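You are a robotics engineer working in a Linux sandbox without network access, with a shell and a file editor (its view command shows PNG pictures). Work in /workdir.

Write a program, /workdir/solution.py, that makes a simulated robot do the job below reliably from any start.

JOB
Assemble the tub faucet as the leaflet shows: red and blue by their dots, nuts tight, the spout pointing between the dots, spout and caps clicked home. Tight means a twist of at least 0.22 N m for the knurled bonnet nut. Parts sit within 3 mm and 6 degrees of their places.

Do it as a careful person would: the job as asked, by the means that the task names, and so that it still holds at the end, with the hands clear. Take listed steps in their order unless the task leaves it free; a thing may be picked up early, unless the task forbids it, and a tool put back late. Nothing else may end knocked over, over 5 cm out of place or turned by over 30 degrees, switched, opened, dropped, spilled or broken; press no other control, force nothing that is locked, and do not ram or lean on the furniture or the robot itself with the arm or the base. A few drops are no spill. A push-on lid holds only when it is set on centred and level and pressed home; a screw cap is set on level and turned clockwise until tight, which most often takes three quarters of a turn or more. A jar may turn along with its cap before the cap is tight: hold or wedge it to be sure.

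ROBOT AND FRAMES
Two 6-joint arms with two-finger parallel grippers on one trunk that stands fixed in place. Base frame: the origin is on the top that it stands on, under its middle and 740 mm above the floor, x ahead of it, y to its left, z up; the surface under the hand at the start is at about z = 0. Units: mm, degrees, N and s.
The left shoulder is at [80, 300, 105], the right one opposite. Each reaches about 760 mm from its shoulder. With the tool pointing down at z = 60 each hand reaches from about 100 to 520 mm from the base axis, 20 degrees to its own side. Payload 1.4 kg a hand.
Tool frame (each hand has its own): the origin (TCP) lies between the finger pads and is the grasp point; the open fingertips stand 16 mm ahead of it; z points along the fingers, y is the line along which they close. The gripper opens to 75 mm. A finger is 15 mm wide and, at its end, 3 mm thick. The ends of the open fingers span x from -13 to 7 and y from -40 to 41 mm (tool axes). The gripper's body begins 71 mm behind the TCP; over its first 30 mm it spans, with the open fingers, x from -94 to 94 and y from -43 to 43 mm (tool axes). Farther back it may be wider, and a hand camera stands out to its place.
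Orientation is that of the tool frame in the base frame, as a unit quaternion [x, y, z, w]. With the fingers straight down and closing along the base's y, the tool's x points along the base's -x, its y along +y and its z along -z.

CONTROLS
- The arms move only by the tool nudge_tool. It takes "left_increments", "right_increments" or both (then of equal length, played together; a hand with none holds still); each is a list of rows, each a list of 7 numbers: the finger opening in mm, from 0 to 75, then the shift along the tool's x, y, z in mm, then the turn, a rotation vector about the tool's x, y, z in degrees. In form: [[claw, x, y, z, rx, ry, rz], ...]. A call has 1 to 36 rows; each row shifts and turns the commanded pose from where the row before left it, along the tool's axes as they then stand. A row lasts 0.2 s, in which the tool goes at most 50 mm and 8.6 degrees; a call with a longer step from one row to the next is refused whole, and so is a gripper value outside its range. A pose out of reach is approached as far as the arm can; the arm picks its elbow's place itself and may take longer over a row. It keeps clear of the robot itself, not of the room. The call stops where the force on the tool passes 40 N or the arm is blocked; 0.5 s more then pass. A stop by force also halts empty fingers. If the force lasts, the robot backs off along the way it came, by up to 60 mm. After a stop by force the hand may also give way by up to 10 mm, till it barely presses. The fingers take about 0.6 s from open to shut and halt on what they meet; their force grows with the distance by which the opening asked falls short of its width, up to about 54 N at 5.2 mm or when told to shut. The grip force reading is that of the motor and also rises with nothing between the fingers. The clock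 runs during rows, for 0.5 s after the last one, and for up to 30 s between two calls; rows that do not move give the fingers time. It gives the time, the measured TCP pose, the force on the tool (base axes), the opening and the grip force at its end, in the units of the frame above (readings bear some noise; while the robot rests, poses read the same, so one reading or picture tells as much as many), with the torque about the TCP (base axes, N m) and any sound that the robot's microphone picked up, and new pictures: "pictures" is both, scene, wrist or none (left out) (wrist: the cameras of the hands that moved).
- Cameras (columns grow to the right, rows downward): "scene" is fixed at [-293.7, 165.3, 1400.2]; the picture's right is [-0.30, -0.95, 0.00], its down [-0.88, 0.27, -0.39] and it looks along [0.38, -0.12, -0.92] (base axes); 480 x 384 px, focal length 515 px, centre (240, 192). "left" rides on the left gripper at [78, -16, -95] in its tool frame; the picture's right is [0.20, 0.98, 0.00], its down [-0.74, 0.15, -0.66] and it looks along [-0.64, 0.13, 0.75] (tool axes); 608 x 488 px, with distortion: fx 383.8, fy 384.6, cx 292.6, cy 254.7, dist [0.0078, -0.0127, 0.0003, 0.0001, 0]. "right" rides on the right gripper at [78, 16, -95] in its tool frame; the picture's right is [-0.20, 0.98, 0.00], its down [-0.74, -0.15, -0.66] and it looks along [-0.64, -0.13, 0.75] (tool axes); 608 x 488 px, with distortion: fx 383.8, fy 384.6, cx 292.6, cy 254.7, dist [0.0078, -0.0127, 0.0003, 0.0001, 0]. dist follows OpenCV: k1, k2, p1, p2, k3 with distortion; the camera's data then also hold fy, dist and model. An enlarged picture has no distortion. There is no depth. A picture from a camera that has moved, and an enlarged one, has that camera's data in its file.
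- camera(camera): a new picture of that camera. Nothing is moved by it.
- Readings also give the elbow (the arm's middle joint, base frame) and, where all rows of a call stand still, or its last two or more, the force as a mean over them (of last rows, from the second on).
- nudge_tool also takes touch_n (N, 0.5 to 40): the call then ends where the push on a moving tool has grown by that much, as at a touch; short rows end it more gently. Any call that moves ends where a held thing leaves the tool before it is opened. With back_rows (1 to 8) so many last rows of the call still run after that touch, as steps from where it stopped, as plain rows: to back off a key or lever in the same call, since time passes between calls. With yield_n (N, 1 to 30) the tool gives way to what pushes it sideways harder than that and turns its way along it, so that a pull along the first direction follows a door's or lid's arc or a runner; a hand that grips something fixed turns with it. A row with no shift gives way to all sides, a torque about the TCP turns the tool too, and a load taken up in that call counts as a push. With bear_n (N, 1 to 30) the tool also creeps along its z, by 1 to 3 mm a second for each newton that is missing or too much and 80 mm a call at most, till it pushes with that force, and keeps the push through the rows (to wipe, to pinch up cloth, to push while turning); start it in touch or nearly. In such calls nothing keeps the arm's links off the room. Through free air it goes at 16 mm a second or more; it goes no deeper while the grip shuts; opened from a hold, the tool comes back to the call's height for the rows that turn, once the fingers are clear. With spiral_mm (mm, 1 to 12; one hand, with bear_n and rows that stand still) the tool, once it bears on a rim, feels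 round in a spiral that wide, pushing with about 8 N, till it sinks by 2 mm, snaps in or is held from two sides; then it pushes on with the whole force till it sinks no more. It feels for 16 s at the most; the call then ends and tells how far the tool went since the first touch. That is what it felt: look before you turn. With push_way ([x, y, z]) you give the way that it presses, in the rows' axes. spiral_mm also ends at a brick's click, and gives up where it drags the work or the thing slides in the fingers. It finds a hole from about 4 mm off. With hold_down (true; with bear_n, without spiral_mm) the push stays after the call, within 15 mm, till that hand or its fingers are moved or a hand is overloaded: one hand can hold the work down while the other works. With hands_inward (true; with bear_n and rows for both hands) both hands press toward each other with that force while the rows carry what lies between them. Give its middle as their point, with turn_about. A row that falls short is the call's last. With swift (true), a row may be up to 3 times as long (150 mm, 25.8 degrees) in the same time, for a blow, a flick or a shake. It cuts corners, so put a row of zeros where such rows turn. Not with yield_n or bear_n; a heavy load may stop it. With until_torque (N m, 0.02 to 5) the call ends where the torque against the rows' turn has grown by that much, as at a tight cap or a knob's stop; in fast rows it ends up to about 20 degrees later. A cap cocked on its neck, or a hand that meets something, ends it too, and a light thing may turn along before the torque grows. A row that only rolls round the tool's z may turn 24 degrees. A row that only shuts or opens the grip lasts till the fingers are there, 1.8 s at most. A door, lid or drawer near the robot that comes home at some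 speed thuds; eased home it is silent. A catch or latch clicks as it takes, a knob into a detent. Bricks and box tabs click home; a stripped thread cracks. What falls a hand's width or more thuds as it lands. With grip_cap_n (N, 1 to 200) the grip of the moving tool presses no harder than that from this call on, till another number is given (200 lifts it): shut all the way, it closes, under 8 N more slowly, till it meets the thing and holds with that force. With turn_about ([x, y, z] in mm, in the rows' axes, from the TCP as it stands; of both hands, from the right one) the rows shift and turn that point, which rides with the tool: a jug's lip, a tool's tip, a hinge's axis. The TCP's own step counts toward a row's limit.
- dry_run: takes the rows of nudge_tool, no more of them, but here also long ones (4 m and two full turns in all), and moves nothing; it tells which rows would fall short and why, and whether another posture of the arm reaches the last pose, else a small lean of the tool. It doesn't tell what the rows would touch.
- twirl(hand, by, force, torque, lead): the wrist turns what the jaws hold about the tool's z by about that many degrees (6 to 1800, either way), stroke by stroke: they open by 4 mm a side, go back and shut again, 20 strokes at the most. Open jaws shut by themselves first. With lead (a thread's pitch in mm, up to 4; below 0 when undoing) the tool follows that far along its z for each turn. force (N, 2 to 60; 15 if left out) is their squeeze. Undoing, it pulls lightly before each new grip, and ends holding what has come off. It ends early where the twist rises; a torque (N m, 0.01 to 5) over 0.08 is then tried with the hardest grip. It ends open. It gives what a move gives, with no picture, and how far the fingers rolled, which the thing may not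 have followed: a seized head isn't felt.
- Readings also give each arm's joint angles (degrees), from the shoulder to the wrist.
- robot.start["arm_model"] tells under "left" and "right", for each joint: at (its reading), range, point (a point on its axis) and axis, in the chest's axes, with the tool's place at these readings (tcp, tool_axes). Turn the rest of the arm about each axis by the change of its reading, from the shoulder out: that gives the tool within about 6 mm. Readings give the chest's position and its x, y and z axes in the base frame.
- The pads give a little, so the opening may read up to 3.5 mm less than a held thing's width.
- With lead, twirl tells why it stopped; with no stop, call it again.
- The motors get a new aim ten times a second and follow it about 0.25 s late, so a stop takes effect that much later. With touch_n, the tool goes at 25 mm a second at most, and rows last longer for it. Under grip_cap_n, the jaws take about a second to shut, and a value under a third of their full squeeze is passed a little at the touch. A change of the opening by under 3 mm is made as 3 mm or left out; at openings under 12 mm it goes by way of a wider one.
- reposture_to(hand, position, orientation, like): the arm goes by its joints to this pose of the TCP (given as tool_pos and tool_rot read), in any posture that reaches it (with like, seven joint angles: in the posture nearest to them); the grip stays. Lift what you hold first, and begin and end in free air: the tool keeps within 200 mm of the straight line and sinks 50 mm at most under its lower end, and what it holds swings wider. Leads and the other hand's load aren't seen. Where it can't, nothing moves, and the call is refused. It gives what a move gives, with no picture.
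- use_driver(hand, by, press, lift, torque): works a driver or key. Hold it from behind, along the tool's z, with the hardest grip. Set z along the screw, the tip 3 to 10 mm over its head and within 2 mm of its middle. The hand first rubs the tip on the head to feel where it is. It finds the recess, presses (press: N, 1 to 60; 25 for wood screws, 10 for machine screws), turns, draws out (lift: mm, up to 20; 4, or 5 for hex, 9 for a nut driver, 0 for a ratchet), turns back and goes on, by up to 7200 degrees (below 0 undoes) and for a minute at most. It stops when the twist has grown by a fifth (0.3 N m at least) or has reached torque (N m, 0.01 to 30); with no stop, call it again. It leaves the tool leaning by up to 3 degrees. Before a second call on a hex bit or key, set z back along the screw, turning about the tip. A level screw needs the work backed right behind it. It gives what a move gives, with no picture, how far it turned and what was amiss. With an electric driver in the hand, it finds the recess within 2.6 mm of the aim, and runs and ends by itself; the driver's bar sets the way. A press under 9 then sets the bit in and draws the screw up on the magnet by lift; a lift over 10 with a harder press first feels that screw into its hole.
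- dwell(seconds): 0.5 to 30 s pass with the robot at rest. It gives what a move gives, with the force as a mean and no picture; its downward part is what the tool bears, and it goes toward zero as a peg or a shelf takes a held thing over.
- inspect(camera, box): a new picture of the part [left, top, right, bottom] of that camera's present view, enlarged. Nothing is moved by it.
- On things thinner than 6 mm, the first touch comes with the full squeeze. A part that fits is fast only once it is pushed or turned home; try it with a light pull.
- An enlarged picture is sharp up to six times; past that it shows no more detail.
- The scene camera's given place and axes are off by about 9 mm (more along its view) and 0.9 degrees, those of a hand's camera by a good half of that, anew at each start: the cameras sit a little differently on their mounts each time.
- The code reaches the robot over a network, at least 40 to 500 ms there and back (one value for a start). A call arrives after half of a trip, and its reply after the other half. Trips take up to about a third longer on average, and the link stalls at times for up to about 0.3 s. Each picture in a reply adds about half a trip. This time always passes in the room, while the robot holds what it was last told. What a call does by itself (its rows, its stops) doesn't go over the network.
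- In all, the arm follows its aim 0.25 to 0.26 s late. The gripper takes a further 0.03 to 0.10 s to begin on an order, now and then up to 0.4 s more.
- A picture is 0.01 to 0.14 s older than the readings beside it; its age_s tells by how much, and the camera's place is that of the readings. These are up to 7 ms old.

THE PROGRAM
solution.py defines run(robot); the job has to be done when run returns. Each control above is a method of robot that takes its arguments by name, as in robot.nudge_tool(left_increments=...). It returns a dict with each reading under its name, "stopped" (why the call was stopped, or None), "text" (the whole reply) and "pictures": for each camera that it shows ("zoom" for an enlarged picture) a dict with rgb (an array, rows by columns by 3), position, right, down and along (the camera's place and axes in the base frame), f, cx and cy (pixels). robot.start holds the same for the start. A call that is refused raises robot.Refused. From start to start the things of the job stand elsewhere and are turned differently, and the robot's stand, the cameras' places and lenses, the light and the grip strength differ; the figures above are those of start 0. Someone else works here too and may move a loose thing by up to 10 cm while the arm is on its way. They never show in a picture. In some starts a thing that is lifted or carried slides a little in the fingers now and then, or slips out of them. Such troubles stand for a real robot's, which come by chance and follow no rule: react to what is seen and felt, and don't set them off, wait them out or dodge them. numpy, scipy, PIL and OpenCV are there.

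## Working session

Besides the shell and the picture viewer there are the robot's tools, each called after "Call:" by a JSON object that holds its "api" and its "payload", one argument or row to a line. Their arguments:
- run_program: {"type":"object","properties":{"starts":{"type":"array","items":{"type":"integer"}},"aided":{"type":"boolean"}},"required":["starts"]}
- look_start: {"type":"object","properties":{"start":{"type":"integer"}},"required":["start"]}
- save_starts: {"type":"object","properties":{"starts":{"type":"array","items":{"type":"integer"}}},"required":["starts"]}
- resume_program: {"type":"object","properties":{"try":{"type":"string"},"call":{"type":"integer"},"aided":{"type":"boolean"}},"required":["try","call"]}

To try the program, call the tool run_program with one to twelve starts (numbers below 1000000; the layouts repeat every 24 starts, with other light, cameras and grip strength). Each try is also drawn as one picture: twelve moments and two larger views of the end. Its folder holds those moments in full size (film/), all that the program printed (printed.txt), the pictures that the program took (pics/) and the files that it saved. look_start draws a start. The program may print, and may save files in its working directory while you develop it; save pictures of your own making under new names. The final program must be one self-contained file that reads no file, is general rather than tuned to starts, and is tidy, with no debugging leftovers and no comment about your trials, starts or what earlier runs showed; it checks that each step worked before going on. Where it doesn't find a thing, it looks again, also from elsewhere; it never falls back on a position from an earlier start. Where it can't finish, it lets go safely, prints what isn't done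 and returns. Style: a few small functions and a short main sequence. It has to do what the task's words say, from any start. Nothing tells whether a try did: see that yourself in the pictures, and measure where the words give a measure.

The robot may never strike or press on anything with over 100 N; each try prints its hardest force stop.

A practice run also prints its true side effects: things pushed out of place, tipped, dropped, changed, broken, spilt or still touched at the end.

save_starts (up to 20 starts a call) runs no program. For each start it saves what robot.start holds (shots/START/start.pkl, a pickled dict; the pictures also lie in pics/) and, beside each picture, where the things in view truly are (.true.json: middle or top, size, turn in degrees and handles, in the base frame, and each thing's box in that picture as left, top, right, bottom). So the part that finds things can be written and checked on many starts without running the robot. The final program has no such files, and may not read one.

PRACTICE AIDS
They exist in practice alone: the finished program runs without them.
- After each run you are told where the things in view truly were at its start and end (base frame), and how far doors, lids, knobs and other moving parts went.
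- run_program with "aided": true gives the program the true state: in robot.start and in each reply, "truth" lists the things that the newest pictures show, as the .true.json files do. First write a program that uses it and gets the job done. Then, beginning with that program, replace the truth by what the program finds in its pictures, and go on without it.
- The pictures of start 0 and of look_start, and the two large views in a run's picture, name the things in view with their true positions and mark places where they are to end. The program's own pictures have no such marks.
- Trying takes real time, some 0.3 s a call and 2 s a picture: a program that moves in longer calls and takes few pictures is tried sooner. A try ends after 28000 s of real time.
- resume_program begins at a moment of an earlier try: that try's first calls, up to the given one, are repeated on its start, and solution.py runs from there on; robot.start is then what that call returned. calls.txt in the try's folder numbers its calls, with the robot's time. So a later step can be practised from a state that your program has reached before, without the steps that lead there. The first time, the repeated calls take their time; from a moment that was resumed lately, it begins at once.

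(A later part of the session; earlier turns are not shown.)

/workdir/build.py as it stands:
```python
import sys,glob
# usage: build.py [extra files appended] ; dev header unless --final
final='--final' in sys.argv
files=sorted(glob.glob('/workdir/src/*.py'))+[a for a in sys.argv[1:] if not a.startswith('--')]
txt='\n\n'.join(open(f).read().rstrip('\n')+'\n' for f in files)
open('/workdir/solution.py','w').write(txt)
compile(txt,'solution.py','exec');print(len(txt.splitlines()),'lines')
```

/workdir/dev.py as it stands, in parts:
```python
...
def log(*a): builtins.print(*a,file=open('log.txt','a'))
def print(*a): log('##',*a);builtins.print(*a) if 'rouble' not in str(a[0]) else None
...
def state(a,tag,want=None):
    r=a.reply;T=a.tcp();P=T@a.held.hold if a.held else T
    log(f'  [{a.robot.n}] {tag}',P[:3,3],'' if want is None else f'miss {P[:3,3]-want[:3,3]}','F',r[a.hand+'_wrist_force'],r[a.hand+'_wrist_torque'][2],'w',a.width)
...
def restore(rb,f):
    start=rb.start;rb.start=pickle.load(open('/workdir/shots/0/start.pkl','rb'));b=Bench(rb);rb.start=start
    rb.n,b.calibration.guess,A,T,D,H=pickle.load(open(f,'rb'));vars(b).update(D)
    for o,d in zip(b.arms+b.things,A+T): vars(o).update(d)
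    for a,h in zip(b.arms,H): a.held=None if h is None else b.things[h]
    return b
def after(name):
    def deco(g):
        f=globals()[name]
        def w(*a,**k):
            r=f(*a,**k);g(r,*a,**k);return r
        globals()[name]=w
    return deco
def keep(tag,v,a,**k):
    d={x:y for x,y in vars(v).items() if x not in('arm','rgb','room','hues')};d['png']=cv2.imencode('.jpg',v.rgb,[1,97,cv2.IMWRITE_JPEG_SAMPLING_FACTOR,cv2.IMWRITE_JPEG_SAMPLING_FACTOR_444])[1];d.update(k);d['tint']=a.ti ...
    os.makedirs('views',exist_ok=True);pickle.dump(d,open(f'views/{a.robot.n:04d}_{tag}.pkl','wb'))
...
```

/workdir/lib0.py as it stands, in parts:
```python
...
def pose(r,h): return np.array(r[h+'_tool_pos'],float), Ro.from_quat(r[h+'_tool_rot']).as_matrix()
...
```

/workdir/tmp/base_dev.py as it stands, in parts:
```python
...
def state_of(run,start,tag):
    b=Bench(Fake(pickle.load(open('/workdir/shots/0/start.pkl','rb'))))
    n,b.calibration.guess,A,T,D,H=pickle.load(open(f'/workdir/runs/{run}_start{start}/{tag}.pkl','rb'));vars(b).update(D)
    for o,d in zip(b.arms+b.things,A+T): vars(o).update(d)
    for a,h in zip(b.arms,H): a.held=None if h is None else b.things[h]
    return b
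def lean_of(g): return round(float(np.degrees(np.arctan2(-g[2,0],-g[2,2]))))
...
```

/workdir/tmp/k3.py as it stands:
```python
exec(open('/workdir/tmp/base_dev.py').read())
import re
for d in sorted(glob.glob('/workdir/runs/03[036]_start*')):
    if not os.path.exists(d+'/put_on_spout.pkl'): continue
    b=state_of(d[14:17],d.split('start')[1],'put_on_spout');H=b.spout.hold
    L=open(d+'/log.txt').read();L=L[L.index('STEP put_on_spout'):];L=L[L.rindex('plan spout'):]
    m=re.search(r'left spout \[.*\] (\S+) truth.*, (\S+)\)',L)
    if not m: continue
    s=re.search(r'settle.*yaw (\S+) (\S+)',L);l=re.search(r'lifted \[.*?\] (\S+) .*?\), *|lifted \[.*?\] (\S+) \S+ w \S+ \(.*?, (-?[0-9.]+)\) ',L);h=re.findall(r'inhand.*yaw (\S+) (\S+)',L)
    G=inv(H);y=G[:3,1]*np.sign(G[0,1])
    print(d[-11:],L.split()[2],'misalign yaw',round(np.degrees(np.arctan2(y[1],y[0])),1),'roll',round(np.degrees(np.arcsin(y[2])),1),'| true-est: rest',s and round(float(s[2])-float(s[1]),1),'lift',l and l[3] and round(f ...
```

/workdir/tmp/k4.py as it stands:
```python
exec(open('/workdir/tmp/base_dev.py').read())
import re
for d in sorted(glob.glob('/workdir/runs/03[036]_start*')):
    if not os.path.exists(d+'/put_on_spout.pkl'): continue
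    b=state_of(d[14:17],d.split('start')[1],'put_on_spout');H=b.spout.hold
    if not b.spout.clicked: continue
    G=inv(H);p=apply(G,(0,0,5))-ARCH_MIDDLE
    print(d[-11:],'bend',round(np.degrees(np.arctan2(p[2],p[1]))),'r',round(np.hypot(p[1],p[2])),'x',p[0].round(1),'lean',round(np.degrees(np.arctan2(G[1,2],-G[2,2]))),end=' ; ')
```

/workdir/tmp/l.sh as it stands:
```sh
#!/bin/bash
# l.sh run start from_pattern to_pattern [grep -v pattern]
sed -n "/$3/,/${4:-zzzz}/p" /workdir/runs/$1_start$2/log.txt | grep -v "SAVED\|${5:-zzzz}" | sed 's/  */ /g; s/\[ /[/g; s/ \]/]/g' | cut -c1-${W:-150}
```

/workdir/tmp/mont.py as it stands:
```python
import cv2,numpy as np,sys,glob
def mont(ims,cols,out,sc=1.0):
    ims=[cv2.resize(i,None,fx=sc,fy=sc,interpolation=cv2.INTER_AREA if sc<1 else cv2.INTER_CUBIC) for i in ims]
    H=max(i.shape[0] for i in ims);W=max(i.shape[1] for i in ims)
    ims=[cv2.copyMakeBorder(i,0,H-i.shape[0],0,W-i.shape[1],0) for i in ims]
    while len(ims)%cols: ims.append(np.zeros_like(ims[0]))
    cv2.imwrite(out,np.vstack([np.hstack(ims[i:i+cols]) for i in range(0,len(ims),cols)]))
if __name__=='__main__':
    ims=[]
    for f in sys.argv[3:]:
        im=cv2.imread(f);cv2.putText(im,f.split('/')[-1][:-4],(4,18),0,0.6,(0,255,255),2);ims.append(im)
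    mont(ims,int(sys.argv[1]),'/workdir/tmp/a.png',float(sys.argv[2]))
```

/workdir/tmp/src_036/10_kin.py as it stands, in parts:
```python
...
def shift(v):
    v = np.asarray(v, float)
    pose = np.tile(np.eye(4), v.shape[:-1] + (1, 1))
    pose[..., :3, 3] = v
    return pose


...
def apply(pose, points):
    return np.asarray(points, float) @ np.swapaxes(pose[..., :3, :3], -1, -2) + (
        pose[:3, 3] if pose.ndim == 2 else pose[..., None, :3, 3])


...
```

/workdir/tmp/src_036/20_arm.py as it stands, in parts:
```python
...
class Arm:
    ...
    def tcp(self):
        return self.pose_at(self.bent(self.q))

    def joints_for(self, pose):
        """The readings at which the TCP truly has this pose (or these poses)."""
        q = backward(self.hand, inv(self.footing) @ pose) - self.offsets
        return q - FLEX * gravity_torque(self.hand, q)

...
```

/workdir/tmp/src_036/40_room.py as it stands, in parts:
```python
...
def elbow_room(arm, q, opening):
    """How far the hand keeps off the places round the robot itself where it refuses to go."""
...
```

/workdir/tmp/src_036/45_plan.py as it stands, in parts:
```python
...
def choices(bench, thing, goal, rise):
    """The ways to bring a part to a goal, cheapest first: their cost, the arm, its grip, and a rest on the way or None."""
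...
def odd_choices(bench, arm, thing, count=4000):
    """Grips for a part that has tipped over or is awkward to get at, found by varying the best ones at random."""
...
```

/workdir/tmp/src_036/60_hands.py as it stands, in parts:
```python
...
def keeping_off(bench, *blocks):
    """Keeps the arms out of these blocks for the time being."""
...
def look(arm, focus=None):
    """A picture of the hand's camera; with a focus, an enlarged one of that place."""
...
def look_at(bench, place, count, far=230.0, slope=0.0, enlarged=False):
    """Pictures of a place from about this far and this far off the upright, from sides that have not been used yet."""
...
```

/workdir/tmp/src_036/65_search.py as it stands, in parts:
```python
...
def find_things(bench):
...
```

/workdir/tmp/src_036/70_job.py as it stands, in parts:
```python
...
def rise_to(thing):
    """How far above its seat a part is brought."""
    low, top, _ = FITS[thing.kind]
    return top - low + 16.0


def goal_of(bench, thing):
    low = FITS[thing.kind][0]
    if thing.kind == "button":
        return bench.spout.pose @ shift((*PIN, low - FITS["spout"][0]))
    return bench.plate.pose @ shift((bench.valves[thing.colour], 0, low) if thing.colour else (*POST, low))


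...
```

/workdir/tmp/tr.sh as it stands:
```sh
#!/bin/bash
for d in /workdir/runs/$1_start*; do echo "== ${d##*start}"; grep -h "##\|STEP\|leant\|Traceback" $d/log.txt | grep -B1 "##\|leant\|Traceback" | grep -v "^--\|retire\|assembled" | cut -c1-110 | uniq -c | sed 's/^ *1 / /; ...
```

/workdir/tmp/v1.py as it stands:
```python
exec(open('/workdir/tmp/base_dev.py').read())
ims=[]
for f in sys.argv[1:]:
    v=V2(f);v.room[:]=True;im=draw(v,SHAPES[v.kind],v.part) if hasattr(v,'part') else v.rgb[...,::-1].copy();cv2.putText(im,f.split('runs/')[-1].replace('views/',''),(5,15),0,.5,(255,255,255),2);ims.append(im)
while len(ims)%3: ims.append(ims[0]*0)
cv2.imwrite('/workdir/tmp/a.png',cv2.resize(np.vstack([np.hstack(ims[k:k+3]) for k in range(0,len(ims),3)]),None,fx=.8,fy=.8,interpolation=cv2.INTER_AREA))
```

Call:
{"api": "run_program", "payload": {
  "starts": [69,70,71,104,72,73,74,75,76,77],
  "aided": true
}}

```text
start 69: the program ran to its end; ended at 2189 s after 964 calls; force stops 0; side effects: none; picture: runs/037_start69/film.png
truly, at the start (base frame, mm): faucet deck plate middle [293.0, 101.0, 43.0], turned 53.0 degrees; valve cartridge middle [191.0, 354.0, 41.0], turned -168.0 degrees; valve cover middle [526.0, -157.0, 21.0], turned -38.0 degrees; valve cartridge middle [195.0, 400.0, 41.0], turned -60.0 degrees; valve cover middle [549.0, -299.0, 21.0], turned 119.0 degrees; crystal knob middle [431.0, -345.0, 18.0], turned 55.0 degrees; spout flange middle [408.0, -189.0, 6.0], turned -104.0 degrees; knurled bonnet nut middle [320.0, -185.0, 11.0], turned -31.0 degrees; knurled bonnet nut middle [206.0, -322.0, 11.0], turned -69.0 degrees; index cap middle [458.0, -110.0, 7.0], turned -92.0 degrees; arched spout middle [386.0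, 466.0, 80.0], turned -100.0 degrees; diverter button middle [470.0, 216.0, 9.0], turned 166.0 degrees; spout holder middle [387.0, 466.0, 44.0], turned -100.0 degrees; leaflet middle [627.0, 208.0, 133.0], turned -93.0 degrees
truly, at the end (base frame, mm): faucet deck plate middle [292.0, 102.0, 43.0], turned 53.0 degrees; valve cover middle [361.0, 195.0, 67.0], turned 15.0 degrees; crystal knob middle [361.0, 194.0, 105.0], turned 178.0 degrees; valve cover middle [222.0, 10.0, 67.0], turned -175.0 degrees; crystal knob middle [223.0, 9.0, 105.0], turned 122.0 degrees; spout flange middle [283.0, 108.0, 52.0], turned -74.0 degrees; index cap middle [361.0, 194.0, 130.0], turned -63.0 degrees; arched spout middle [329.0, 74.0, 118.0], turned 53.0 degrees; diverter button middle [338.0, 66.0, 178.0], turned 99.0 degrees; spout holder middle [387.0, 466.0, 44.0], turned -100.0 degrees
The faucet is assembled.

start 70: the program ran to its end; ended at 1888 s after 815 calls; force stops 0; side effects: none; picture: runs/037_start70/film.png
truly, at the start (base frame, mm): faucet deck plate middle [295.0, 95.0, 43.0], turned 177.0 degrees; valve cartridge middle [316.0, 263.0, 41.0], turned -94.0 degrees; valve cover middle [402.0, -163.0, 21.0], turned -140.0 degrees; crystal knob middle [217.0, -100.0, 18.0], turned -92.0 degrees; valve cartridge middle [172.0, 413.0, 11.0], turned -74.0 degrees; valve cover middle [76.0, -143.0, 21.0], turned 40.0 degrees; crystal knob middle [514.0, -147.0, 18.0], turned 24.0 degrees; spout flange middle [525.0, -356.0, 6.0], turned -27.0 degrees; knurled bonnet nut middle [370.0, -82.0, 11.0], turned 36.0 degrees; index cap middle [320.0, -282.0, 7.0], turned -53.0 degrees; knurled bonnet nut middle [236.0, -211.0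, 11.0], turned -118.0 degrees; index cap middle [444.0, -93.0, 7.0], turned -100.0 degrees; arched spout middle [307.0, 418.0, 80.0], turned -79.0 degrees; diverter button middle [192.0, 279.0, 9.0], turned 25.0 degrees; spout holder middle [307.0, 418.0, 44.0], turned -79.0 degrees; leaflet middle [620.0, 112.0, 133.0], turned -89.0 degrees
truly, at the end (base frame, mm): faucet deck plate middle [295.0, 95.0, 43.0], turned 177.0 degrees; valve cover middle [410.0, 90.0, 67.0], turned -107.0 degrees; crystal knob middle [180.0, 102.0, 105.0], turned -83.0 degrees; valve cover middle [179.0, 102.0, 67.0], turned -180.0 degrees; crystal knob middle [410.0, 88.0, 105.0], turned 70.0 degrees; spout flange middle [295.0, 83.0, 52.0], turned 43.0 degrees; index cap middle [410.0, 89.0, 130.0], turned -93.0 degrees; index cap middle [180.0, 102.0, 130.0], turned -55.0 degrees; arched spout middle [298.0, 141.0, 118.0], turned 177.0 degrees; diverter button middle [298.0, 153.0, 178.0], turned -146.0 degrees; spout holder middle [307.0, 419.0, 44.0], turned -79.0 degrees
a look is left out: a move fell short
The faucet is assembled.

start 71: the program ran to its end; ended at 1755 s after 861 calls; force stops 0; side effects: none; picture: runs/037_start71/film.png
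truly, at the start (base frame, mm): faucet deck plate middle [445.0, 191.0, 43.0], turned -135.0 degrees; valve cartridge middle [535.0, 495.0, 41.0], turned -28.0 degrees; valve cover middle [557.0, 135.0, 21.0], turned -62.0 degrees; crystal knob middle [440.0, -10.0, 18.0], turned -147.0 degrees; valve cartridge middle [519.0, 416.0, 41.0], turned -81.0 degrees; valve cover middle [429.0, -117.0, 21.0], turned 174.0 degrees; crystal knob middle [126.0, 135.0, 18.0], turned -46.0 degrees; spout flange middle [332.0, 344.0, 6.0], turned -43.0 degrees; knurled bonnet nut middle [292.0, 4.0, 11.0], turned -125.0 degrees; index cap middle [102.0, 22.0, 7.0], turned -151.0 degrees; knurled bonnet nut middle [197.0, 6.0, 11.0], turned -162.0 degrees; index cap middle [320.0, -122.0, 7.0], turned 95.0 degrees; arched spout middle [738.0, 377.0, 80.0], turned -132.0 degrees; diverter button middle [307.0, 435.0, 9.0], turned 29.0 degrees; leaflet middle [710.0, 21.0, 133.0], turned -133.0 degrees
truly, at the end (base frame, mm): faucet deck plate middle [445.0, 191.0, 43.0], turned -135.0 degrees; valve cover middle [526.0, 272.0, 67.0], turned -52.0 degrees; crystal knob middle [527.0, 272.0, 105.0], turned -113.0 degrees; valve cover middle [364.0, 111.0, 67.0], turned -165.0 degrees; crystal knob middle [364.0, 110.0, 105.0], turned -122.0 degrees; spout flange middle [454.0, 182.0, 52.0], turned -70.0 degrees; index cap middle [527.0, 272.0, 130.0], turned 15.0 degrees; index cap middle [364.0, 110.0, 130.0], turned 128.0 degrees; arched spout middle [411.0, 221.0, 118.0], turned -132.0 degrees; diverter button middle [402.0, 230.0, 177.0], turned -23.0 degrees
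The faucet is assembled.

start 104: the program ran to its end; ended at 2883 s after 1373 calls; force stops 0; side effects: none; picture: runs/037_start104/film.png
truly, at the start (base frame, mm): faucet deck plate middle [291.0, 324.0, 43.0], turned 38.0 degrees; valve cartridge middle [776.0, 401.0, 41.0], turned -63.0 degrees; valve cover middle [573.0, 220.0, 21.0], turned 163.0 degrees; crystal knob middle [276.0, -193.0, 18.0], turned 84.0 degrees; valve cartridge middle [545.0, 146.0, 41.0], turned 79.0 degrees; valve cover middle [390.0, 126.0, 21.0], turned 3.0 degrees; crystal knob middle [117.0, 133.0, 18.0], turned 151.0 degrees; spout flange middle [364.0, -46.0, 6.0], turned -172.0 degrees; knurled bonnet nut middle [199.0, 35.0, 11.0], turned -151.0 degrees; index cap middle [194.0, -78.0, 7.0], turned -150.0 degrees; knurled bonnet nut middle [181.0, -137.0, 11.0], turned -138.0 degrees; index cap middle [246.0, -98.0, 7.0], turned 98.0 degrees; arched spout middle [645.0, 482.0, 80.0], turned -140.0 degrees; diverter button middle [613.0, 300.0, 9.0], turned -30.0 degrees; spout holder middle [645.0, 482.0, 44.0], turned -140.0 degrees; leaflet middle [693.0, -12.0, 133.0], turned -135.0 degrees
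truly, at the end (base frame, mm): faucet deck plate middle [291.0, 324.0, 43.0], turned 38.0 degrees; crystal knob middle [200.0, 254.0, 105.0], turned 157.0 degrees; valve cover middle [381.0, 395.0, 67.0], turned 41.0 degrees; crystal knob middle [381.0, 395.0, 105.0], turned -15.0 degrees; spout flange middle [283.0, 333.0, 52.0], turned -110.0 degrees; index cap middle [200.0, 254.0, 130.0], turned -88.0 degrees; index cap middle [381.0, 395.0, 130.0], turned -176.0 degrees; arched spout middle [323.0, 292.0, 118.0], turned 44.0 degrees; diverter button middle [268.0, -95.0, 9.0], turned -81.0 degrees
Not done: put the button on

start 72: the program ran to its end; ended at 2358 s after 963 calls; force stops 0; side effects: none; picture: runs/037_start72/film.png
truly, at the start (base frame, mm): faucet deck plate middle [257.0, 2.0, 43.0], turned 2.0 degrees; valve cartridge middle [159.0, 250.0, 41.0], turned -99.0 degrees; valve cover middle [493.0, -266.0, 21.0], turned -47.0 degrees; crystal knob middle [188.0, 118.0, 18.0], turned -105.0 degrees; valve cover middle [182.0, -271.0, 21.0], turned -51.0 degrees; crystal knob middle [148.0, -399.0, 18.0], turned 170.0 degrees; spout flange middle [319.0, -392.0, 6.0], turned 33.0 degrees; knurled bonnet nut middle [254.0, -97.0, 11.0], turned -15.0 degrees; index cap middle [302.0, -273.0, 7.0], turned -76.0 degrees; knurled bonnet nut middle [414.0, -236.0, 11.0], turned -105.0 degrees; arched spout middle [410.0, 451.0, 80.0], turned -96.0 degrees; spout holder middle [410.0, 451.0, 44.0], turned -96.0 degrees; leaflet middle [619.0, 69.0, 133.0], turned -98.0 degrees
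truly, at the end (base frame, mm): faucet deck plate middle [257.0, 3.0, 43.0], turned 2.0 degrees; valve cover middle [141.0, -1.0, 67.0], turned 1.0 degrees; crystal knob middle [142.0, 0.0, 105.0], turned -118.0 degrees; valve cover middle [370.0, 6.0, 67.0], turned 119.0 degrees; crystal knob middle [371.0, 6.0, 105.0], turned -42.0 degrees; spout flange middle [256.0, 15.0, 52.0], turned 106.0 degrees; knurled bonnet nut middle [372.0, 6.0, 69.0], turned -71.0 degrees; index cap middle [142.0, 0.0, 130.0], turned -14.0 degrees; index cap middle [371.0, 6.0, 130.0], turned -76.0 degrees; arched spout middle [256.0, -43.0, 118.0], turned 0.0 degrees; diverter button middle [256.0, -55.0, 178.0], turned -67.0 degrees; spout holder middle [410.0, 451.0, 44.0], turned -96.0 degrees
The faucet is assembled.

start 73: the program ran to its end; ended at 1824 s after 804 calls; force stops 0; side effects: none; picture: runs/037_start73/film.png
truly, at the start (base frame, mm): faucet deck plate middle [318.0, 7.0, 43.0], turned 96.0 degrees; valve cartridge middle [198.0, 317.0, 41.0], turned 42.0 degrees; valve cover middle [377.0, -305.0, 21.0], turned -115.0 degrees; crystal knob middle [112.0, 76.0, 18.0], turned 156.0 degrees; valve cartridge middle [206.0, 115.0, 41.0], turned 163.0 degrees; valve cover middle [524.0, -319.0, 21.0], turned -161.0 degrees; crystal knob middle [163.0, -472.0, 18.0], turned 116.0 degrees; spout flange middle [487.0, -216.0, 6.0], turned -18.0 degrees; knurled bonnet nut middle [193.0, -122.0, 11.0], turned -114.0 degrees; knurled bonnet nut middle [326.0, -396.0, 11.0], turned -103.0 degrees; arched spout middle [377.0, 407.0, 80.0], turned -71.0 degrees; diverter button middle [350.0, 239.0, 9.0], turned -103.0 degrees; spout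 holder middle [377.0, 407.0, 44.0], turned -71.0 degrees; leaflet middle [555.0, 54.0, 133.0], turned -94.0 degrees
truly, at the end (base frame, mm): faucet deck plate middle [318.0, 7.0, 43.0], turned 96.0 degrees; valve cover middle [307.0, 121.0, 67.0], turned -19.0 degrees; crystal knob middle [330.0, -107.0, 105.0], turned 110.0 degrees; valve cover middle [329.0, -108.0, 67.0], turned -127.0 degrees; crystal knob middle [306.0, 121.0, 105.0], turned -74.0 degrees; spout flange middle [305.0, 6.0, 52.0], turned -151.0 degrees; index cap middle [330.0, -107.0, 130.0], turned 38.0 degrees; index cap middle [306.0, 121.0, 130.0], turned 36.0 degrees; arched spout middle [363.0, 12.0, 118.0], turned 97.0 degrees; diverter button middle [375.0, 14.0, 178.0], turned -105.0 degrees; spout holder middle [377.0, 407.0, 44.0], turned -71.0 degrees
The faucet is assembled.

start 74: the program ran to its end; ended at 679 s after 481 calls; force stops 0; side effects: none; picture: runs/037_start74/film.png
truly, at the start (base frame, mm): faucet deck plate middle [306.0, 187.0, 43.0], turned -92.0 degrees; valve cover middle [457.0, -238.0, 21.0], turned 16.0 degrees; crystal knob middle [195.0, 77.0, 18.0], turned -143.0 degrees; valve cartridge middle [445.0, 373.0, 41.0], turned -169.0 degrees; valve cover middle [40.0, -101.0, 21.0], turned -109.0 degrees; crystal knob middle [288.0, -311.0, 18.0], turned 107.0 degrees; spout flange middle [489.0, 5.0, 6.0], turned 157.0 degrees; knurled bonnet nut middle [241.0, -74.0, 11.0], turned -120.0 degrees; index cap middle [120.0, -71.0, 7.0], turned 103.0 degrees; knurled bonnet nut middle [433.0, -160.0, 11.0], turned -101.0 degrees; arched spout middle [340.0, 551.0, 80.0], turned -93.0 degrees; diverter button middle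 [518.0, 212.0, 9.0], turned 44.0 degrees; leaflet middle [648.0, 206.0, 133.0], turned -89.0 degrees; spout holder middle [340.0, 551.0, 44.0], turned -93.0 degrees
truly, at the end (base frame, mm): faucet deck plate middle [306.0, 187.0, 43.0], turned -92.0 degrees; valve cartridge middle [89.0, 419.0, 41.0], turned 2.0 degrees; valve cover middle [457.0, -238.0, 21.0], turned 16.0 degrees; crystal knob middle [195.0, 77.0, 18.0], turned -143.0 degrees; valve cartridge middle [445.0, 373.0, 41.0], turned -169.0 degrees; spout flange middle [489.0, 5.0, 6.0], turned 157.0 degrees; knurled bonnet nut middle [241.0, -74.0, 11.0], turned -120.0 degrees; knurled bonnet nut middle [433.0, -160.0, 11.0], turned -101.0 degrees; arched spout middle [340.0, 551.0, 80.0], turned -93.0 degrees; diverter button middle [518.0, 212.0, 9.0], turned 44.0 degrees; spout holder middle [340.0, 551.0, 44.0], turned -93.0 degrees
Not done: put the red cartridge on, put the blue cartridge on, put the red nut on, tighten the red nut, put the blue nut on, tighten the blue nut, put the red cover on, put the blue cover on, put the red knob on, put the blue knob on, put the red cap on, put the blue cap on, put the flange on, put the spout on, put the button on

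start 75: the program ran to its end; ended at 1640 s after 842 calls; force stops 0; side effects: none; picture: runs/037_start75/film.png
truly, at the start (base frame, mm): faucet deck plate middle [330.0, 0.0, 43.0], turned -90.0 degrees; valve cartridge middle [187.0, 414.0, 41.0], turned 148.0 degrees; valve cover middle [484.0, -262.0, 21.0], turned 39.0 degrees; valve cover middle [377.0, -239.0, 21.0], turned -168.0 degrees; crystal knob middle [226.0, 37.0, 18.0], turned 52.0 degrees; spout flange middle [459.0, 18.0, 6.0], turned -121.0 degrees; index cap middle [381.0, -426.0, 7.0], turned -72.0 degrees; knurled bonnet nut middle [249.0, -338.0, 11.0], turned -70.0 degrees; index cap middle [343.0, -334.0, 7.0], turned 123.0 degrees; arched spout middle [372.0, 330.0, 80.0], turned -90.0 degrees; diverter button middle [58.0, 95.0, 9.0], turned 144.0 degrees; spout holder middle [373.0, 330.0, 44.0], turned -90.0 degrees; leaflet middle [627.0, 71.0, 133.0], turned -85.0 degrees
truly, at the end (base frame, mm): faucet deck plate middle [329.0, 0.0, 43.0], turned -90.0 degrees; valve cover middle [331.0, 115.0, 67.0], turned 80.0 degrees; crystal knob middle [329.0, -115.0, 105.0], turned -65.0 degrees; valve cover middle [329.0, -116.0, 67.0], turned -150.0 degrees; crystal knob middle [330.0, 115.0, 105.0], turned 34.0 degrees; spout flange middle [341.0, 0.0, 52.0], turned -151.0 degrees; index cap middle [330.0, 115.0, 130.0], turned -6.0 degrees; arched spout middle [283.0, 0.0, 117.0], turned -91.0 degrees; diverter button middle [270.0, 0.0, 177.0], turned -41.0 degrees; spout holder middle [372.0, 330.0, 44.0], turned -90.0 degrees
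The faucet is assembled.

start 76: the program ran to its end; ended at 2196 s after 874 calls; force stops 0; side effects: none; picture: runs/037_start76/film.png
truly, at the start (base frame, mm): faucet deck plate middle [355.0, 11.0, 43.0], turned 92.0 degrees; valve cartridge middle [214.0, 220.0, 41.0], turned 88.0 degrees; valve cover middle [173.0, -40.0, 21.0], turned 137.0 degrees; crystal knob middle [44.0, -127.0, 18.0], turned -15.0 degrees; valve cartridge middle [361.0, 242.0, 41.0], turned -175.0 degrees; valve cover middle [581.0, -285.0, 21.0], turned -172.0 degrees; crystal knob middle [160.0, 124.0, 18.0], turned 101.0 degrees; spout flange middle [287.0, -382.0, 6.0], turned -101.0 degrees; index cap middle [261.0, -290.0, 7.0], turned -23.0 degrees; knurled bonnet nut middle [425.0, -237.0, 11.0], turned -92.0 degrees; index cap middle [355.0, -254.0, 7.0], turned 62.0 degrees; arched spout middle [353.0, 415.0, 80.0], turned -70.0 degrees; diverter button middle [210.0, 307.0, 9.0], turned 96.0 degrees; spout holder middle [354.0, 415.0, 44.0], turned -70.0 degrees; leaflet middle [617.0, 103.0, 133.0], turned -86.0 degrees
truly, at the end (base frame, mm): faucet deck plate middle [354.0, 11.0, 43.0], turned 92.0 degrees; valve cover middle [351.0, 127.0, 67.0], turned -178.0 degrees; crystal knob middle [350.0, 126.0, 105.0], turned 66.0 degrees; valve cover middle [358.0, -105.0, 67.0], turned -140.0 degrees; crystal knob middle [359.0, -104.0, 105.0], turned 62.0 degrees; spout flange middle [342.0, 10.0, 52.0], turned -88.0 degrees; index cap middle [359.0, -104.0, 130.0], turned -63.0 degrees; index cap middle [350.0, 126.0, 130.0], turned 71.0 degrees; arched spout middle [400.0, 10.0, 118.0], turned 89.0 degrees; diverter button middle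 [412.0, 10.0, 178.0], turned 68.0 degrees; spout holder middle [354.0, 415.0, 44.0], turned -70.0 degrees
The faucet is assembled.

start 77: the program ran to its end; ended at 2384 s after 992 calls; force stops 0; side effects: none; picture: runs/037_start77/film.png
truly, at the start (base frame, mm): faucet deck plate middle [321.0, 195.0, 43.0], turned -94.0 degrees; valve cartridge middle [509.0, 204.0, 11.0], turned 153.0 degrees; valve cover middle [139.0, -153.0, 21.0], turned 9.0 degrees; crystal knob middle [191.0, 126.0, 18.0], turned 10.0 degrees; valve cartridge middle [491.0, 685.0, 41.0], turned -69.0 degrees; valve cover middle [436.0, -58.0, 21.0], turned 40.0 degrees; spout flange middle [471.0, 262.0, 6.0], turned 156.0 degrees; knurled bonnet nut middle [201.0, -25.0, 11.0], turned -88.0 degrees; knurled bonnet nut middle [286.0, -79.0, 11.0], turned 163.0 degrees; index cap middle [223.0, -124.0, 7.0], turned -86.0 degrees; arched spout middle [365.0, 517.0, 80.0], turned -90.0 degrees; diverter button middle [150.0, 257.0, 9.0], turned 23.0 degrees; leaflet middle [635.0, 298.0, 133.0], turned -90.0 degrees; spout holder middle [365.0, 517.0, 44.0], turned -90.0 degrees
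truly, at the end (base frame, mm): faucet deck plate middle [321.0, 196.0, 43.0], turned -94.0 degrees; valve cover middle [313.0, 82.0, 67.0], turned 83.0 degrees; crystal knob middle [313.0, 81.0, 105.0], turned 24.0 degrees; valve cover middle [329.0, 311.0, 67.0], turned 90.0 degrees; crystal knob middle [329.0, 310.0, 105.0], turned 53.0 degrees; spout flange middle [333.0, 195.0, 52.0], turned 134.0 degrees; index cap middle [330.0, 310.0, 130.0], turned 83.0 degrees; index cap middle [313.0, 81.0, 130.0], turned -64.0 degrees; arched spout middle [276.0, 199.0, 118.0], turned -94.0 degrees; diverter button middle [263.0, 200.0, 178.0], turned 177.0 degrees; spout holder middle [365.0, 517.0, 44.0], turned -90.0 degrees
The faucet is assembled.
```

```bash
cd /workdir; tmp/tr.sh 037; sed -i "s/03\[036\]_start/037_start/" tmp/k3.py tmp/k4.py; python3 tmp/k3.py;python3 tmp/k4.py; echo; W=170 tmp/l.sh 037 74 "STEP find" zzz "bear" | cut -c1-200 | head -24
```

```text
== 104
 STEP put_on_red_cover
  the fingers do not get round the red cover
 STEP put_on_button
  the peg for the button is not seen
      6  the button does not go home
 ## Not done: put the button on
== 69
 STEP put_on_blue_cover
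      4  the blue cover is no longer where it was
== 70
 STEP put_on_red_cover
  the fingers do not get round the red cover
 STEP put_on_blue_cover
  the blue cover is not seen on its seat
 STEP put_on_spout
 ## a look is left out: a move fell short
== 71
 STEP put_on_spout
  the fingers do not get round the spout
== 72
 STEP put_on_red_nut
  the red nut is no longer where it was
 STEP put_on_blue_nut
      2  a move was stopped (stopped in row 6 (left hand): the held thing left the tool; the commanded pose
== 73
 STEP put_on_red_cap
  a move was stopped (stopped in row 5 (right hand): the held thing left the tool; the commanded pos
== 74
 STEP put_on_red_cartridge
      7  the fingers do not get round the red cartridge
 ## Not done: put the red cartridge on, put the blue cartridge on, put the red nut on, tighten the red nut, put
== 75
 STEP put_on_blue_knob
  the blue knob is no longer where it was
== 76
== 77
 STEP put_on_red_cartridge
  the red cartridge is not seen on its seat
 STEP put_on_blue_cap
  the blue cap is no longer where it was
 STEP put_on_button
  the button does not go home
37_start104 left misalign yaw 0.6 roll 0.7 | true-est: rest 5.6 lift 5.2 hand [6.2, 6.7] end 6.0
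037_start69 left misalign yaw -1.3 roll 0.6 | true-est: rest -0.3 lift 1.0 hand [-1.0, -0.7] end -0.3
037_start70 left misalign yaw -1.0 roll -0.4 | true-est: rest -0.3 lift 1.0 hand [0.4, 0.1] end 0.2
037_start71 left misalign yaw 0.9 roll -0.8 | true-est: rest -0.1 lift 1.9 hand [2.5, 2.7] end 3.0
037_start72 right misalign yaw -2.5 roll 0.5 | true-est: rest 0.0 lift 0.5 hand [0.5, -0.8] end -1.5
037_start73 left misalign yaw 1.1 roll -0.4 | true-est: rest 1.1 lift -0.9 hand [0.6, 0.1] end 1.2
037_start75 left misalign yaw -1.0 roll -1.5 | true-est: rest -0.3 lift -0.7 hand [-0.3, -1.6] end -1.1
037_start76 right misalign yaw -0.6 roll -3.3 | true-est: rest 0.0 lift -0.4 hand [-0.6, -1.5, -2.1, -2.4] end -3.3
037_start77 left misalign yaw 0.9 roll 0.9 | true-est: rest 0.3 lift -1.0 hand [-0.3, 0.3] end 0.2
37_start104 bend 12 r 69 x -3.4 lean 1 ; 037_start69 bend 13 r 69 x 1.5 lean -8 ; 037_start70 bend 12 r 67 x 1.0 lean 7 ; 037_start71 bend 12 r 68 x -2.5 lean 16 ; 037_start72 bend 13 r 68 x -0.3 lean 17 ; 037_start73 bend 13 r 64 x 0.4 lean -1 ; 037_start75 bend 13 r 69 x 0.1 lean 16 ; 037_start76 bend 14 r 68 x -1.3 lean -25 ; 037_start77 bend 11 r 69 x 1.7 lean 7 ; 
STEP find_things
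 found car .08/7 car .49/4 nut .59/3 nut .57/2 cov .09/640 cov .36/2 kno .28/2 kno .33/2 cap .50/2 cap .47/3 fla .55/4 spo .39/2 but .29/3 hol .33/2 pla .45/2 
 [24] looked at [340.5 553.1 95.8] ['l290', 'l297', 'l289']
 [54] looked at [543.5 396.3 9.6] ['l290', 'l290']
 [60] looked at [95.9 420.1 9.9] ['r368', 'r372']
 found car .54/1 car .47/2 nut .58/2 nut .57/1 cov NONE cov .37/2 kno .30/2 kno .26/1 cap .50/2 cap .48/2 fla .56/3 spo .42/1 but .26/1 hol .39/1 pla .50/1 
 [65] looked at [130 -500 0] ['r290', 'r288']
 [71] looked at [380 -500 0] ['r288', 'r289']
 [76] looked at [630 -500 0] ['r287', 'r292']
 [82] looked at [130 -250 0] ['l289', 'l290']
 [88] looked at [380 -250 0] ['r290', 'r288']
 [92] looked at [630 -250 0] ['r287', 'r290']
 [97] looked at [130 0 0] ['l290', 'l291']
 [102] looked at [380 0 0] ['l290', 'l289']
 [109] looked at [630 0 0] ['r369', 'r293']
 [113] looked at [130 250 0] ['r293', 'r288']
 [121] looked at [380 250 0] ['l289', 'l293']
 [125] looked at [630 250 0] ['l468', 'l369']
 [129] looked at [130 500 0] ['l290', 'l289']
 [133] looked at [380 500 0] ['l291', 'l288']
 [137] looked at [630 500 0] ['l292', 'l290']
STEP put_on_red_cartridge
 plan red cartridge left lean -10.0 at [94.7 420.6 -0.2] relay None
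 [140] settle 0.46 moved [-4.5 -3.3 0.2] 0.0 err [1.1 -1.6 -0.5] yaw 0.0 2.0
```

```bash
cd /workdir && W=150 tmp/l.sh 037 104 "STEP put_on_spout" zzz "bear\|looked" | head -60
```

```text
STEP put_on_spout
 [743] settle 0.29 moved [0.9 0.8 -1.3] 0.2 err [1.5 0.4 -3.3] yaw -140.0 -140.0
 left spout [626.9 448.5 76.7] -100.2 truth ([620.0, 448.0, 77.0], [11.0, 144.0], 4, -100.0)
 on_post 0.45 [619.6 448.1 75.3] -100.2 4.0 ([620.0, 448.0, 77.0], [11.0, 144.0], 4, -100.0)
 found spo .45/0 
 plan spout left lean 52.0 at [680.2 437.5 19.4] relay (array([284.5, 333.5]), -156.0)
 [767] settle 0.42 moved [-0.5 -0.4 -0.] -0.2 err [-0.9 -0.1 -1.7] yaw -100.4 -100.0
 lifted [618.6 447.3 111.6] -100.5 1.7 w 39.5 ([619.0, 447.0, 112.0], [50.0, 174.0], 1, -100.0) ([642.0, 482.0, 44.0], [0.0, 87.0], 0, -141.0)
 rest [284.5 333.5 57.1] tilt 0.0 tool 52.0
 [788] inhand 0.41 [236. 362. 162.8] tilt 0.9 tcp in part 92.7 w 39.5 err [2. 1. -0.2] true tilt 1 yaw -118.8 -117.0
 sight [285.4 333.8 56.1] moved [0.9 0.3] aside [2.3 1.6] rated [0.34, 0.25, 0.18, 0.27, 0.24]
 [813] inhand 0.43 [235.8 362.3 130.4] tilt 1.7 tcp in part 94.0 w 39.5 err [4.8 1.3 2.4] true tilt 1 yaw -118.4 -116.0
 [813] enter True depth 16.1 [284.7 335.7 68.7] miss [-0.7 1.9 12.6] F [2.3, 0.3, -0.7] 0.02 w 39.5
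 left spout [234.7 360.8 116.1] -118.0 truth ([229.0, 360.0, 116.0], [51.0, 181.0], 3, -116.0)
 on_post 0.3 [233.2 365.8 114.2] -121.5 4.4 ([229.0, 360.0, 116.0], [51.0, 181.0], 3, -116.0)
 found spo .30/7 
 plan spout left lean 0.0 at [285.7 333.1 58.7] relay None
 [836] settle 0.18 moved [0.4 -4.3 -0.5] -0.1 err [4.6 1.6 -2.3] yaw -121.6 -116.0
 lifted [238.4 358.9 154.3] -122.2 0.3 w 32.9 ([236.0, 357.0, 156.0], [95.0, 218.0], 1, -117.0) ([642.0, 482.0, 44.0], [0.0, 87.0], 0, -141.0)
 [860] inhand 0.41 [322.1 288.5 160.] tilt 0.6 tcp in part 54.7 w 32.9 err [-1.9 -1.5 -2.] true tilt 0 yaw 36.8 43.0
 sight [285.3 334.6 56.2] moved [0.8 1.1] aside [2.6 0.9] rated [0.3, 0.23, 0.13, 0.27, 0.18]
 [879] inhand 0.42 [324.5 291.5 138.3] tilt 2.7 tcp in part 54.5 w 32.9 err [-1.5 -1.5 -0.7] true tilt 2 yaw 39.3 46.0
 [879] enter True depth 5.8 [285.5 334.7 79.1] miss [0.2 0.2 22.9] F [0.0, 0.4, -2.6] 0.0 w 32.9
 ! 891 nudge_tool ['heard: snap']
 left spout [319.9 288.1 117.1] 38.0 truth ([323.0, 292.0, 118.0], [57.0, 178.0], 0, 44.0)
STEP put_on_button
 plan button left lean 24.0 at [613.9 300.2 -1.3] relay None
 [899] settle 0.26 moved [2.1 -0. -0.9] 0.0 err [2.9 0.2 -2.7] yaw 0.0 -30.0
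 [910] inhand 0.70 [598.5 301.7 57.8] tilt 0.3 tcp in part 21.5 w 15.7 err [4.5 1.7 -1.2] true tilt 0
 [913] inhand 0.69 [327.9 278.5 202.2] tilt 0.5 tcp in part 21.5 w 15.7 err [3.9 0.5 -1.8] true tilt 0
## trouble: the peg for the button is not seen
 [923] inhand 0.68 [235. 413. 298.2] tilt 23.6 tcp in part 21.1 w 15.7 err [2. -0. -0.8] true tilt 24
 [927] inhand 0.69 [328.9 281.1 201.1] tilt 0.7 tcp in part 21.5 w 15.7 err [2.9 1.1 -1.9] true tilt 1
 sight [327.4 278.5 169.1] moved [0. 0.] aside [1.4 2.7] rated [0.11, 0.12, 0.09, 0.14, 0.03]
 [935] enter False depth 0.7 [329. 278.1 175.8] miss [1.7 -0.4 6.7] F [1.8, -0.8, 8.9] -0.03 w 15.7
 [937] inhand 0.70 [328.8 279.3 192.4] tilt 0.4 tcp in part 21.6 w 15.7 err [3.8 1.3 -1.6] true tilt 1
 [947] enter True depth 8.0 [323.3 278.8 169.5] miss [-1.6 0.6 0.3] F [-1.0, -0.6, 0.2] 0.03 w 15.7
## trouble: the button does not go home
 [961] inhand 0.69 [324.5 279.4 202.3] tilt 1.6 tcp in part 21.6 w 15.7 err [3.5 1.4 -1.7] true tilt 2
 rest [330. -20. 0.] tilt 0.0 tool 23.099999999999994
 [963] inhand 0.73 [316.6 -5.1 56.6] tilt 0.4 tcp in part 21.7 w 15.7 err [2.6 -2.1 -1.4] true tilt 1
 left button [329.9 -21.2 8.5] -48.0 truth ([327.0, -19.0, 9.0], [0.0, 17.0], 0, -77.0)
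 ! 981 inspect ['3.01 times; it has an f, cx and cy of its own']
 ! 984 inspect ['3.01 times; it has an f, cx and cy of its own']
 ! 987 inspect ['3.01 times; it has an f, cx and cy of its own']
 ! 991 inspect ['3.01 times; it has an f, cx and cy of its own']
 examine 0.74 (array([328.6, -18.9, 8.2]), 0.0) truth ([327.0, -19.0, 9.0], [0.0, 17.0], 0, -77.0)
 found but .74/2 
 plan button left lean 16.0 at [328.6 -18.9 -0.3] relay None
 [995] settle 0.30 moved [1.3 -0.5 -0.6] -0.0 err [2.9 -0.5 -1.4] yaw -139.7 -77.0
 [1006] inhand 0.71 [319.5 -12. 58.3] tilt 0.2 tcp in part 19.1 w 16.1 err [3.5 -2. -0.7] true tilt 0
 [1009] inhand 0.70 [327. 278.1 202.2] tilt 0.3 tcp in part 19.2 w 16.1 err [4. 0.1 -1.8] true tilt 0
 sight [327.4 278.5 169.1] moved [0. 0.] aside [-0.4 -0.4] rated [0.09, 0.12, 0.12, 0.15, 0.06]
 [1021] enter False depth 1.1 [326.7 279.3 175.5] miss [-0.7 0.7 6.3] F [1.4, 0.1, 8.3] -0.04 w 16.1
 [1023] inhand 0.71 [326.4 278.8 193.1] tilt 0.7 tcp in part 19.2 w 16.1 err [3.4 -0.2 -1.9] true tilt 1
 [1028] enter True depth 3.6 [325.1 278.4 173.7] miss [0.2 -0.3 4.6] F [-0.5, -0.2, 2.7] 0.05 w 15.7
## trouble: the button does not go home
 [1051] inhand 0.67 [229.9 414.5 297.4] tilt 30.8 tcp in part 18.2 w 16.1 err [1.9 0.5 -0.6] true tilt 32
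 rest [270. -100. 0.] tilt 0.0 tool 16.0
 [1055] inhand 0.71 [262.3 -91.2 57.6] tilt 1.1 tcp in part 19.2 w 16.1 err [3.3 -2.2 -1.4] true tilt 1
```

```bash
cd /workdir && W=230 tmp/l.sh 037 74 "STEP put_on_red_cart" zzz "bear\|dry_run" | head -24; grep -c dry_run runs/037_start74/log.txt; grep "dry_run" runs/037_start74/log.txt | cut -c1-250 | head -3; for s in 104 70; do W=230 tmp/l.sh 037 $s "STEP put_on_red_cover" "STEP put_on_blue_cover" bear | head -7; done;  W=230 tmp/l.sh 037 71 "STEP put_on_spout" "STEP put_on_button" "bear\|looked" | head -12
```

```text
STEP put_on_red_cartridge
 plan red cartridge left lean -10.0 at [94.7 420.6 -0.2] relay None
 [140] settle 0.46 moved [-4.5 -3.3 0.2] 0.0 err [1.1 -1.6 -0.5] yaw 0.0 2.0
 ! 141 nudge_tool ["left hand out of reach, approached as far as the arm can: row 10 (row 10: the arm would meet the robot's body; short by 3.0 mm and 0.0 degrees)"]
 ! 143 nudge_tool ["left hand out of reach, approached as far as the arm can: row 2 (row 2: the arm would meet the robot's body; short by 7.0 mm and 0.0 degrees)"]
## trouble: the fingers do not get round the red cartridge
 plan red cartridge left lean -5.0 at [90.1 417.4 0.] relay None
 [191] settle 0.57 moved [0.7 0.2 -0.2] 0.0 err [1.8 -1.5 -0.7] yaw 0.0 2.0
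## trouble: the fingers do not get round the red cartridge
 plan red cartridge left lean -4.0 at [90.8 417.5 -0.2] relay None
 [245] settle 0.56 moved [-0.7 0.2 -0.] 0.0 err [1.1 -1.3 -0.7] yaw 0.0 2.0
## trouble: the fingers do not get round the red cartridge
 [263] looked at [307.2 188. 46.3] ['r372', 'r373', 'r370']
 plan red cartridge left lean -5.0 at [90.1 417.7 -0.2] relay None
 [307] settle 0.51 moved [0.9 -0.9 0.] 0.0 err [2. -2.2 -0.7] yaw 0.0 2.0
## trouble: the fingers do not get round the red cartridge
 plan red cartridge left lean -4.0 at [91. 416.8 -0.2] relay None
 [361] settle 0.53 moved [-0.3 1.1 -0.2] 0.0 err [1.7 -1.1 -0.8] yaw 0.0 2.0
## trouble: the fingers do not get round the red cartridge
 plan red cartridge left lean -4.0 at [90.7 417.9 -0.3] relay None
 [415] settle 0.54 moved [-0.2 -0.5 0.1] 0.0 err [1.5 -1.5 -0.7] yaw 0.0 2.0
## trouble: the fingers do not get round the red cartridge
 plan red cartridge left lean -4.0 at [90.5 417.5 -0.2] relay None
 [469] settle 0.53 moved [0.3 0.1 -0.1] 0.0 err [1.8 -1.5 -0.8] yaw 0.0 2.0
240
   ! 149 dry_run ["left hand would fall short: row 27 (row 27: the arm would meet the robot's body; short by 5.0 mm and 0.0 degrees; no clear posture reaches the last pose from here; it does with the tool turned by [-13.0, -8.0, 2.0] degrees about th
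   ! 150 dry_run ["left hand would fall short: row 27 (row 27: the arm would meet the robot's body; short by 5.0 mm and 0.0 degrees; no clear posture reaches the last pose from here; it does with the tool turned by [-12.0, -8.0, 3.0] degrees about th
   ! 151 dry_run ["left hand would fall short: row 27 (row 27: the arm would meet the robot's body; short by 5.0 mm and 0.0 degrees; no clear posture reaches the last pose from here; it does with the tool turned by [-12.0, -8.0, 3.0] degrees about th
STEP put_on_red_cover
 plan red cover left lean 24.0 at [573.1 219.8 -0.8] relay None
 [477] settle 0.33 moved [1.4 0.5 -0.3] 0.0 err [1.5 0.3 -1.6] yaw 0.0 163.0
## trouble: the fingers do not get round the red cover
 plan red cover left lean 24.0 at [574.5 220.3 -1.1] relay None
 [492] settle 0.34 moved [-0.3 -0.2 0.7] 0.0 err [1.3 0.1 -0.9] yaw 0.0 163.0
 [499] inhand 0.48 [552.8 223.6 67.5] tilt 0.4 tcp in part 31.2 w 49.3 err [2.8 0.6 -0.5] true tilt 1
STEP put_on_red_cover
 plan red cover left lean 32.0 at [402. -164.3 0.1] relay None
 [464] settle 0.40 moved [-2. 1.6 -0.4] 0.0 err [-2.1 0.2 -0.8] yaw 0.0 -140.0
## trouble: the fingers do not get round the red cover
 plan red cover left lean 32.0 at [399.9 -162.8 -0.3] relay None
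 [479] settle 0.39 moved [1.9 -0.1 0.8] 0.0 err [-0.2 0.1 0.] yaw 0.0 -140.0
 [487] inhand 0.62 [385.6 -140. 65.] tilt 0.7 tcp in part 31.3 w 48.5 err [-0.4 -2. 1.] true tilt 1
STEP put_on_spout
 plan spout left lean 88.0 at [781.9 339.4 19.3] relay (array([454.3, 182.9]), -12.0)
 [684] settle 0.32 moved [-0.2 1.2 0.6] -0.0 err [0.6 1.6 -0.1] yaw -131.4 -132.0
## trouble: the fingers do not get round the spout
 plan spout left lean 88.0 at [781.7 340.5 19.9] relay (array([454.3, 182.9]), -12.0)
 [699] settle 0.41 moved [-1.1 1.5 -0.5] 0.3 err [-0.7 2.9 -0.6] yaw -131.2 -132.0
 lifted [736.2 380.1 112.2] -131.2 1.5 w 39.4 ([737.0, 377.0, 108.0], [46.0, 171.0], 2, -131.0) ([737.0, 377.0, 44.0], [0.0, 87.0], 0, -132.0)
 rest [454.3 182.9 56.9] tilt 0.0 tool 88.2
 [714] inhand 0.35 [424.2 228.7 159.7] tilt 0.8 tcp in part 105.8 w 39.4 err [0.2 -0.3 0.7] true tilt 1 yaw -147.4 -147.0
 sight [453.2 182.4 57.6] moved [-1.1 -0.5] aside [1.3 -1.9] rated [0.21, 0.19, 0.18, 0.12, 0.21]
 [734] inhand 0.41 [422.5 230.3 136.2] tilt 3.1 tcp in part 105.3 w 39.4 err [-0.5 -0.7 0.2] true tilt 2 yaw -145.8 -146.0
 [734] enter True depth 10.6 [451.9 181.5 75.7] miss [-1.3 -0.9 18.1] F [-0.5, 1.0, -2.2] -0.01 w 39.4
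```

```bash
cd /workdir && ls runs/037_start74; sed -n '188,204p' runs/037_start74/calls.txt | cut -c1-260; cat > tmp/k6.py <<'E'
exec(open('/workdir/tmp/base_dev.py').read())
b=state_of('037',74,'find_things');th=b.things[0];a=b.arms[0];print(a.offsets,a.footing)
for x in b.arms: x.q=x.aim=x.parked
for P in (th.pose,shift((90.3,417.5,0))):
    th.pose=P;O=choices(b,th,goal_of(b,th),rise_to(th));O2=odd_choices(b,a,th)
    for c,arm,w,rest in O[:8]+O2[:100:25]:
        q=arm.joints_for(P@w);print(round(c,1),arm.hand,lean_of(w),apply(w,(2,0,10))[2].round(),q.round(),elbow_room(arm,q[None],32).round(),rest is None)
    print()
E
python3 tmp/k6.py
```

```text
calls.txt
film
film.png
find_things.pkl
log.txt
pics
printed.txt
put_on_red_cartridge.pkl
retire.pkl
solution.py
views
188 479.7 s dry_run
189 479.8 s dry_run
190 481.4 s nudge_tool
191 481.6 s camera
192 485.2 s nudge_tool
193 486.7 s nudge_tool
194 488.1 s nudge_tool
195 489.5 s nudge_tool
196 491.0 s nudge_tool
197 492.4 s nudge_tool
198 493.8 s nudge_tool
199 495.3 s nudge_tool
200 496.1 s reposture_to
201 498.5 s nudge_tool
202 499.4 s reposture_to
203 504.8 s dry_run
204 504.9 s dry_run
[ 0.    0.02  0.38 -3.88  1.85 -2.16] [[ 1.   -0.01 -0.02 -7.81]
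 [ 0.01  1.   -0.    4.03]
 [ 0.02  0.    1.   -1.87]
 [ 0.    0.    0.    1.  ]]
20.4 left -10 44.0 [ 55. -11. 133.  71.  -6.  21.] [6.] True
25.7 left 0 58.0 [ 55. -23. 136.  71.  -3.  34.] [6.] True
27.5 left 0 58.0 [ 58. -22. 135.  71.  -3.  25.] [5.] True
32.5 left -10 44.0 [ 50. -12. 135.  71.  -7.  29.] [1.] True
34.2 left 0 44.0 [ 55. -22. 139.  68.  -3.  34.] [-0.] True
36.0 left 8 58.0 [ 60. -31. 139.  70.   2.  39.] [-0.] True
37.2 left -10 44.0 [ 68.  -9. 132.  71.  -2.  -1.] [-1.] True
38.7 left 0 58.0 [ 52. -24. 137.  72.  -3.  43.] [1.] True
24.4 left -1 58.0 [ 57. -21. 135.  71.  -3.  26.] [9.] True
24.4 left -3 58.0 [ 56. -19. 134.  72.  -4.  25.] [10.] True
24.5 left -3 58.0 [ 56. -19. 134.  72.  -4.  25.] [10.] True
24.5 left -1 58.0 [ 56. -21. 135.  71.  -4.  26.] [9.] True

31.9 left -10 44.0 [ 55. -12. 134.  71.  -6.  21.] [2.] True
32.2 left 0 58.0 [ 59. -23. 136.  71.  -3.  25.] [5.] True
34.3 left 0 58.0 [ 55. -24. 137.  72.  -3.  34.] [3.] True
45.0 left -10 44.0 [ 51. -13. 136.  71.  -7.  29.] [-3.] True
47.0 left 0 44.0 [ 56. -24. 139.  68.  -3.  34.] [-4.] True
48.9 left -10 44.0 [ 69. -10. 133.  71.  -3.  -1.] [-4.] True
49.6 left 0 58.0 [ 71. -22. 135.  71.  -3. -10.] [-3.] True
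51.7 left 8 58.0 [ 61. -32. 139.  70.   2.  40.] [-5.] True
30.5 left -4 58.0 [ 57. -19. 134.  73.  -4.  24.] [7.] True
30.6 left -5 58.0 [ 56. -18. 134.  73.  -5.  24.] [7.] True
30.6 left -3 58.0 [ 57. -20. 135.  72.  -4.  25.] [7.] True
30.6 left -5 58.0 [ 56. -18. 134.  73.  -5.  24.] [7.] True
```

```bash
cd /workdir && python3 tmp/v1.py runs/037_start74/views/0140_rest* runs/037_start74/views/0191_rest* runs/037_start74/views/0060_look0*; cat >> dev.py <<'E'
_take=take
def take(b,a,th,way):
    try: _take(b,a,th,way)
    except Trouble as e:
        if 'get round' in str(e): state(a,'blocked',th.pose@way);log('   q',a.q,'aim-q',a.aim-a.q,'want-q',a.joints_for(th.pose@way)-a.q,'creeps',np.array(CREEPS[-6:]).round(1).tolist());keep('blocked_'+th.kind,look(a),a,part=th.pose,kind=th.kind)
        raise
CREEPS=[]
@after('creep')
def _(r,a,pose,pt,*x): CREEPS.append(apply(a.tcp(),pt)-apply(pose,pt));del CREEPS[:-6]
E
cat > exp_x.py <<'E'
def _run(robot):
    b=restore(robot,'/workdir/runs/037_start74/find_things.pkl');th=b.things[0];th.pose=shift((90.3,417.5,0));a=b.arms[0]
    way=odd_choices(b,a,th)[0][2]
    try: take(b,a,th,way);log('OK')
    except Trouble as e: log(e)
    r=b.arms[1]
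    with keeping_off(b): 
        a.held=b.spout;b.spout.hold=shift((0,0,-200));V=look_at(b,np.array([90,400,90.]),3,370,60)
    robot.camera(camera='scene')
E
grep SAVED runs/037_start74/log.txt; python3 build.py dev.py exp_x.py
```

```text
SAVED find_things 137 t 444.7 cpu 31 MB 361
SAVED put_on_red_cartridge 480 t 675.8 cpu 73 MB 465
SAVED retire 481 t 679.2 cpu 73 MB 465
2329 lines
```

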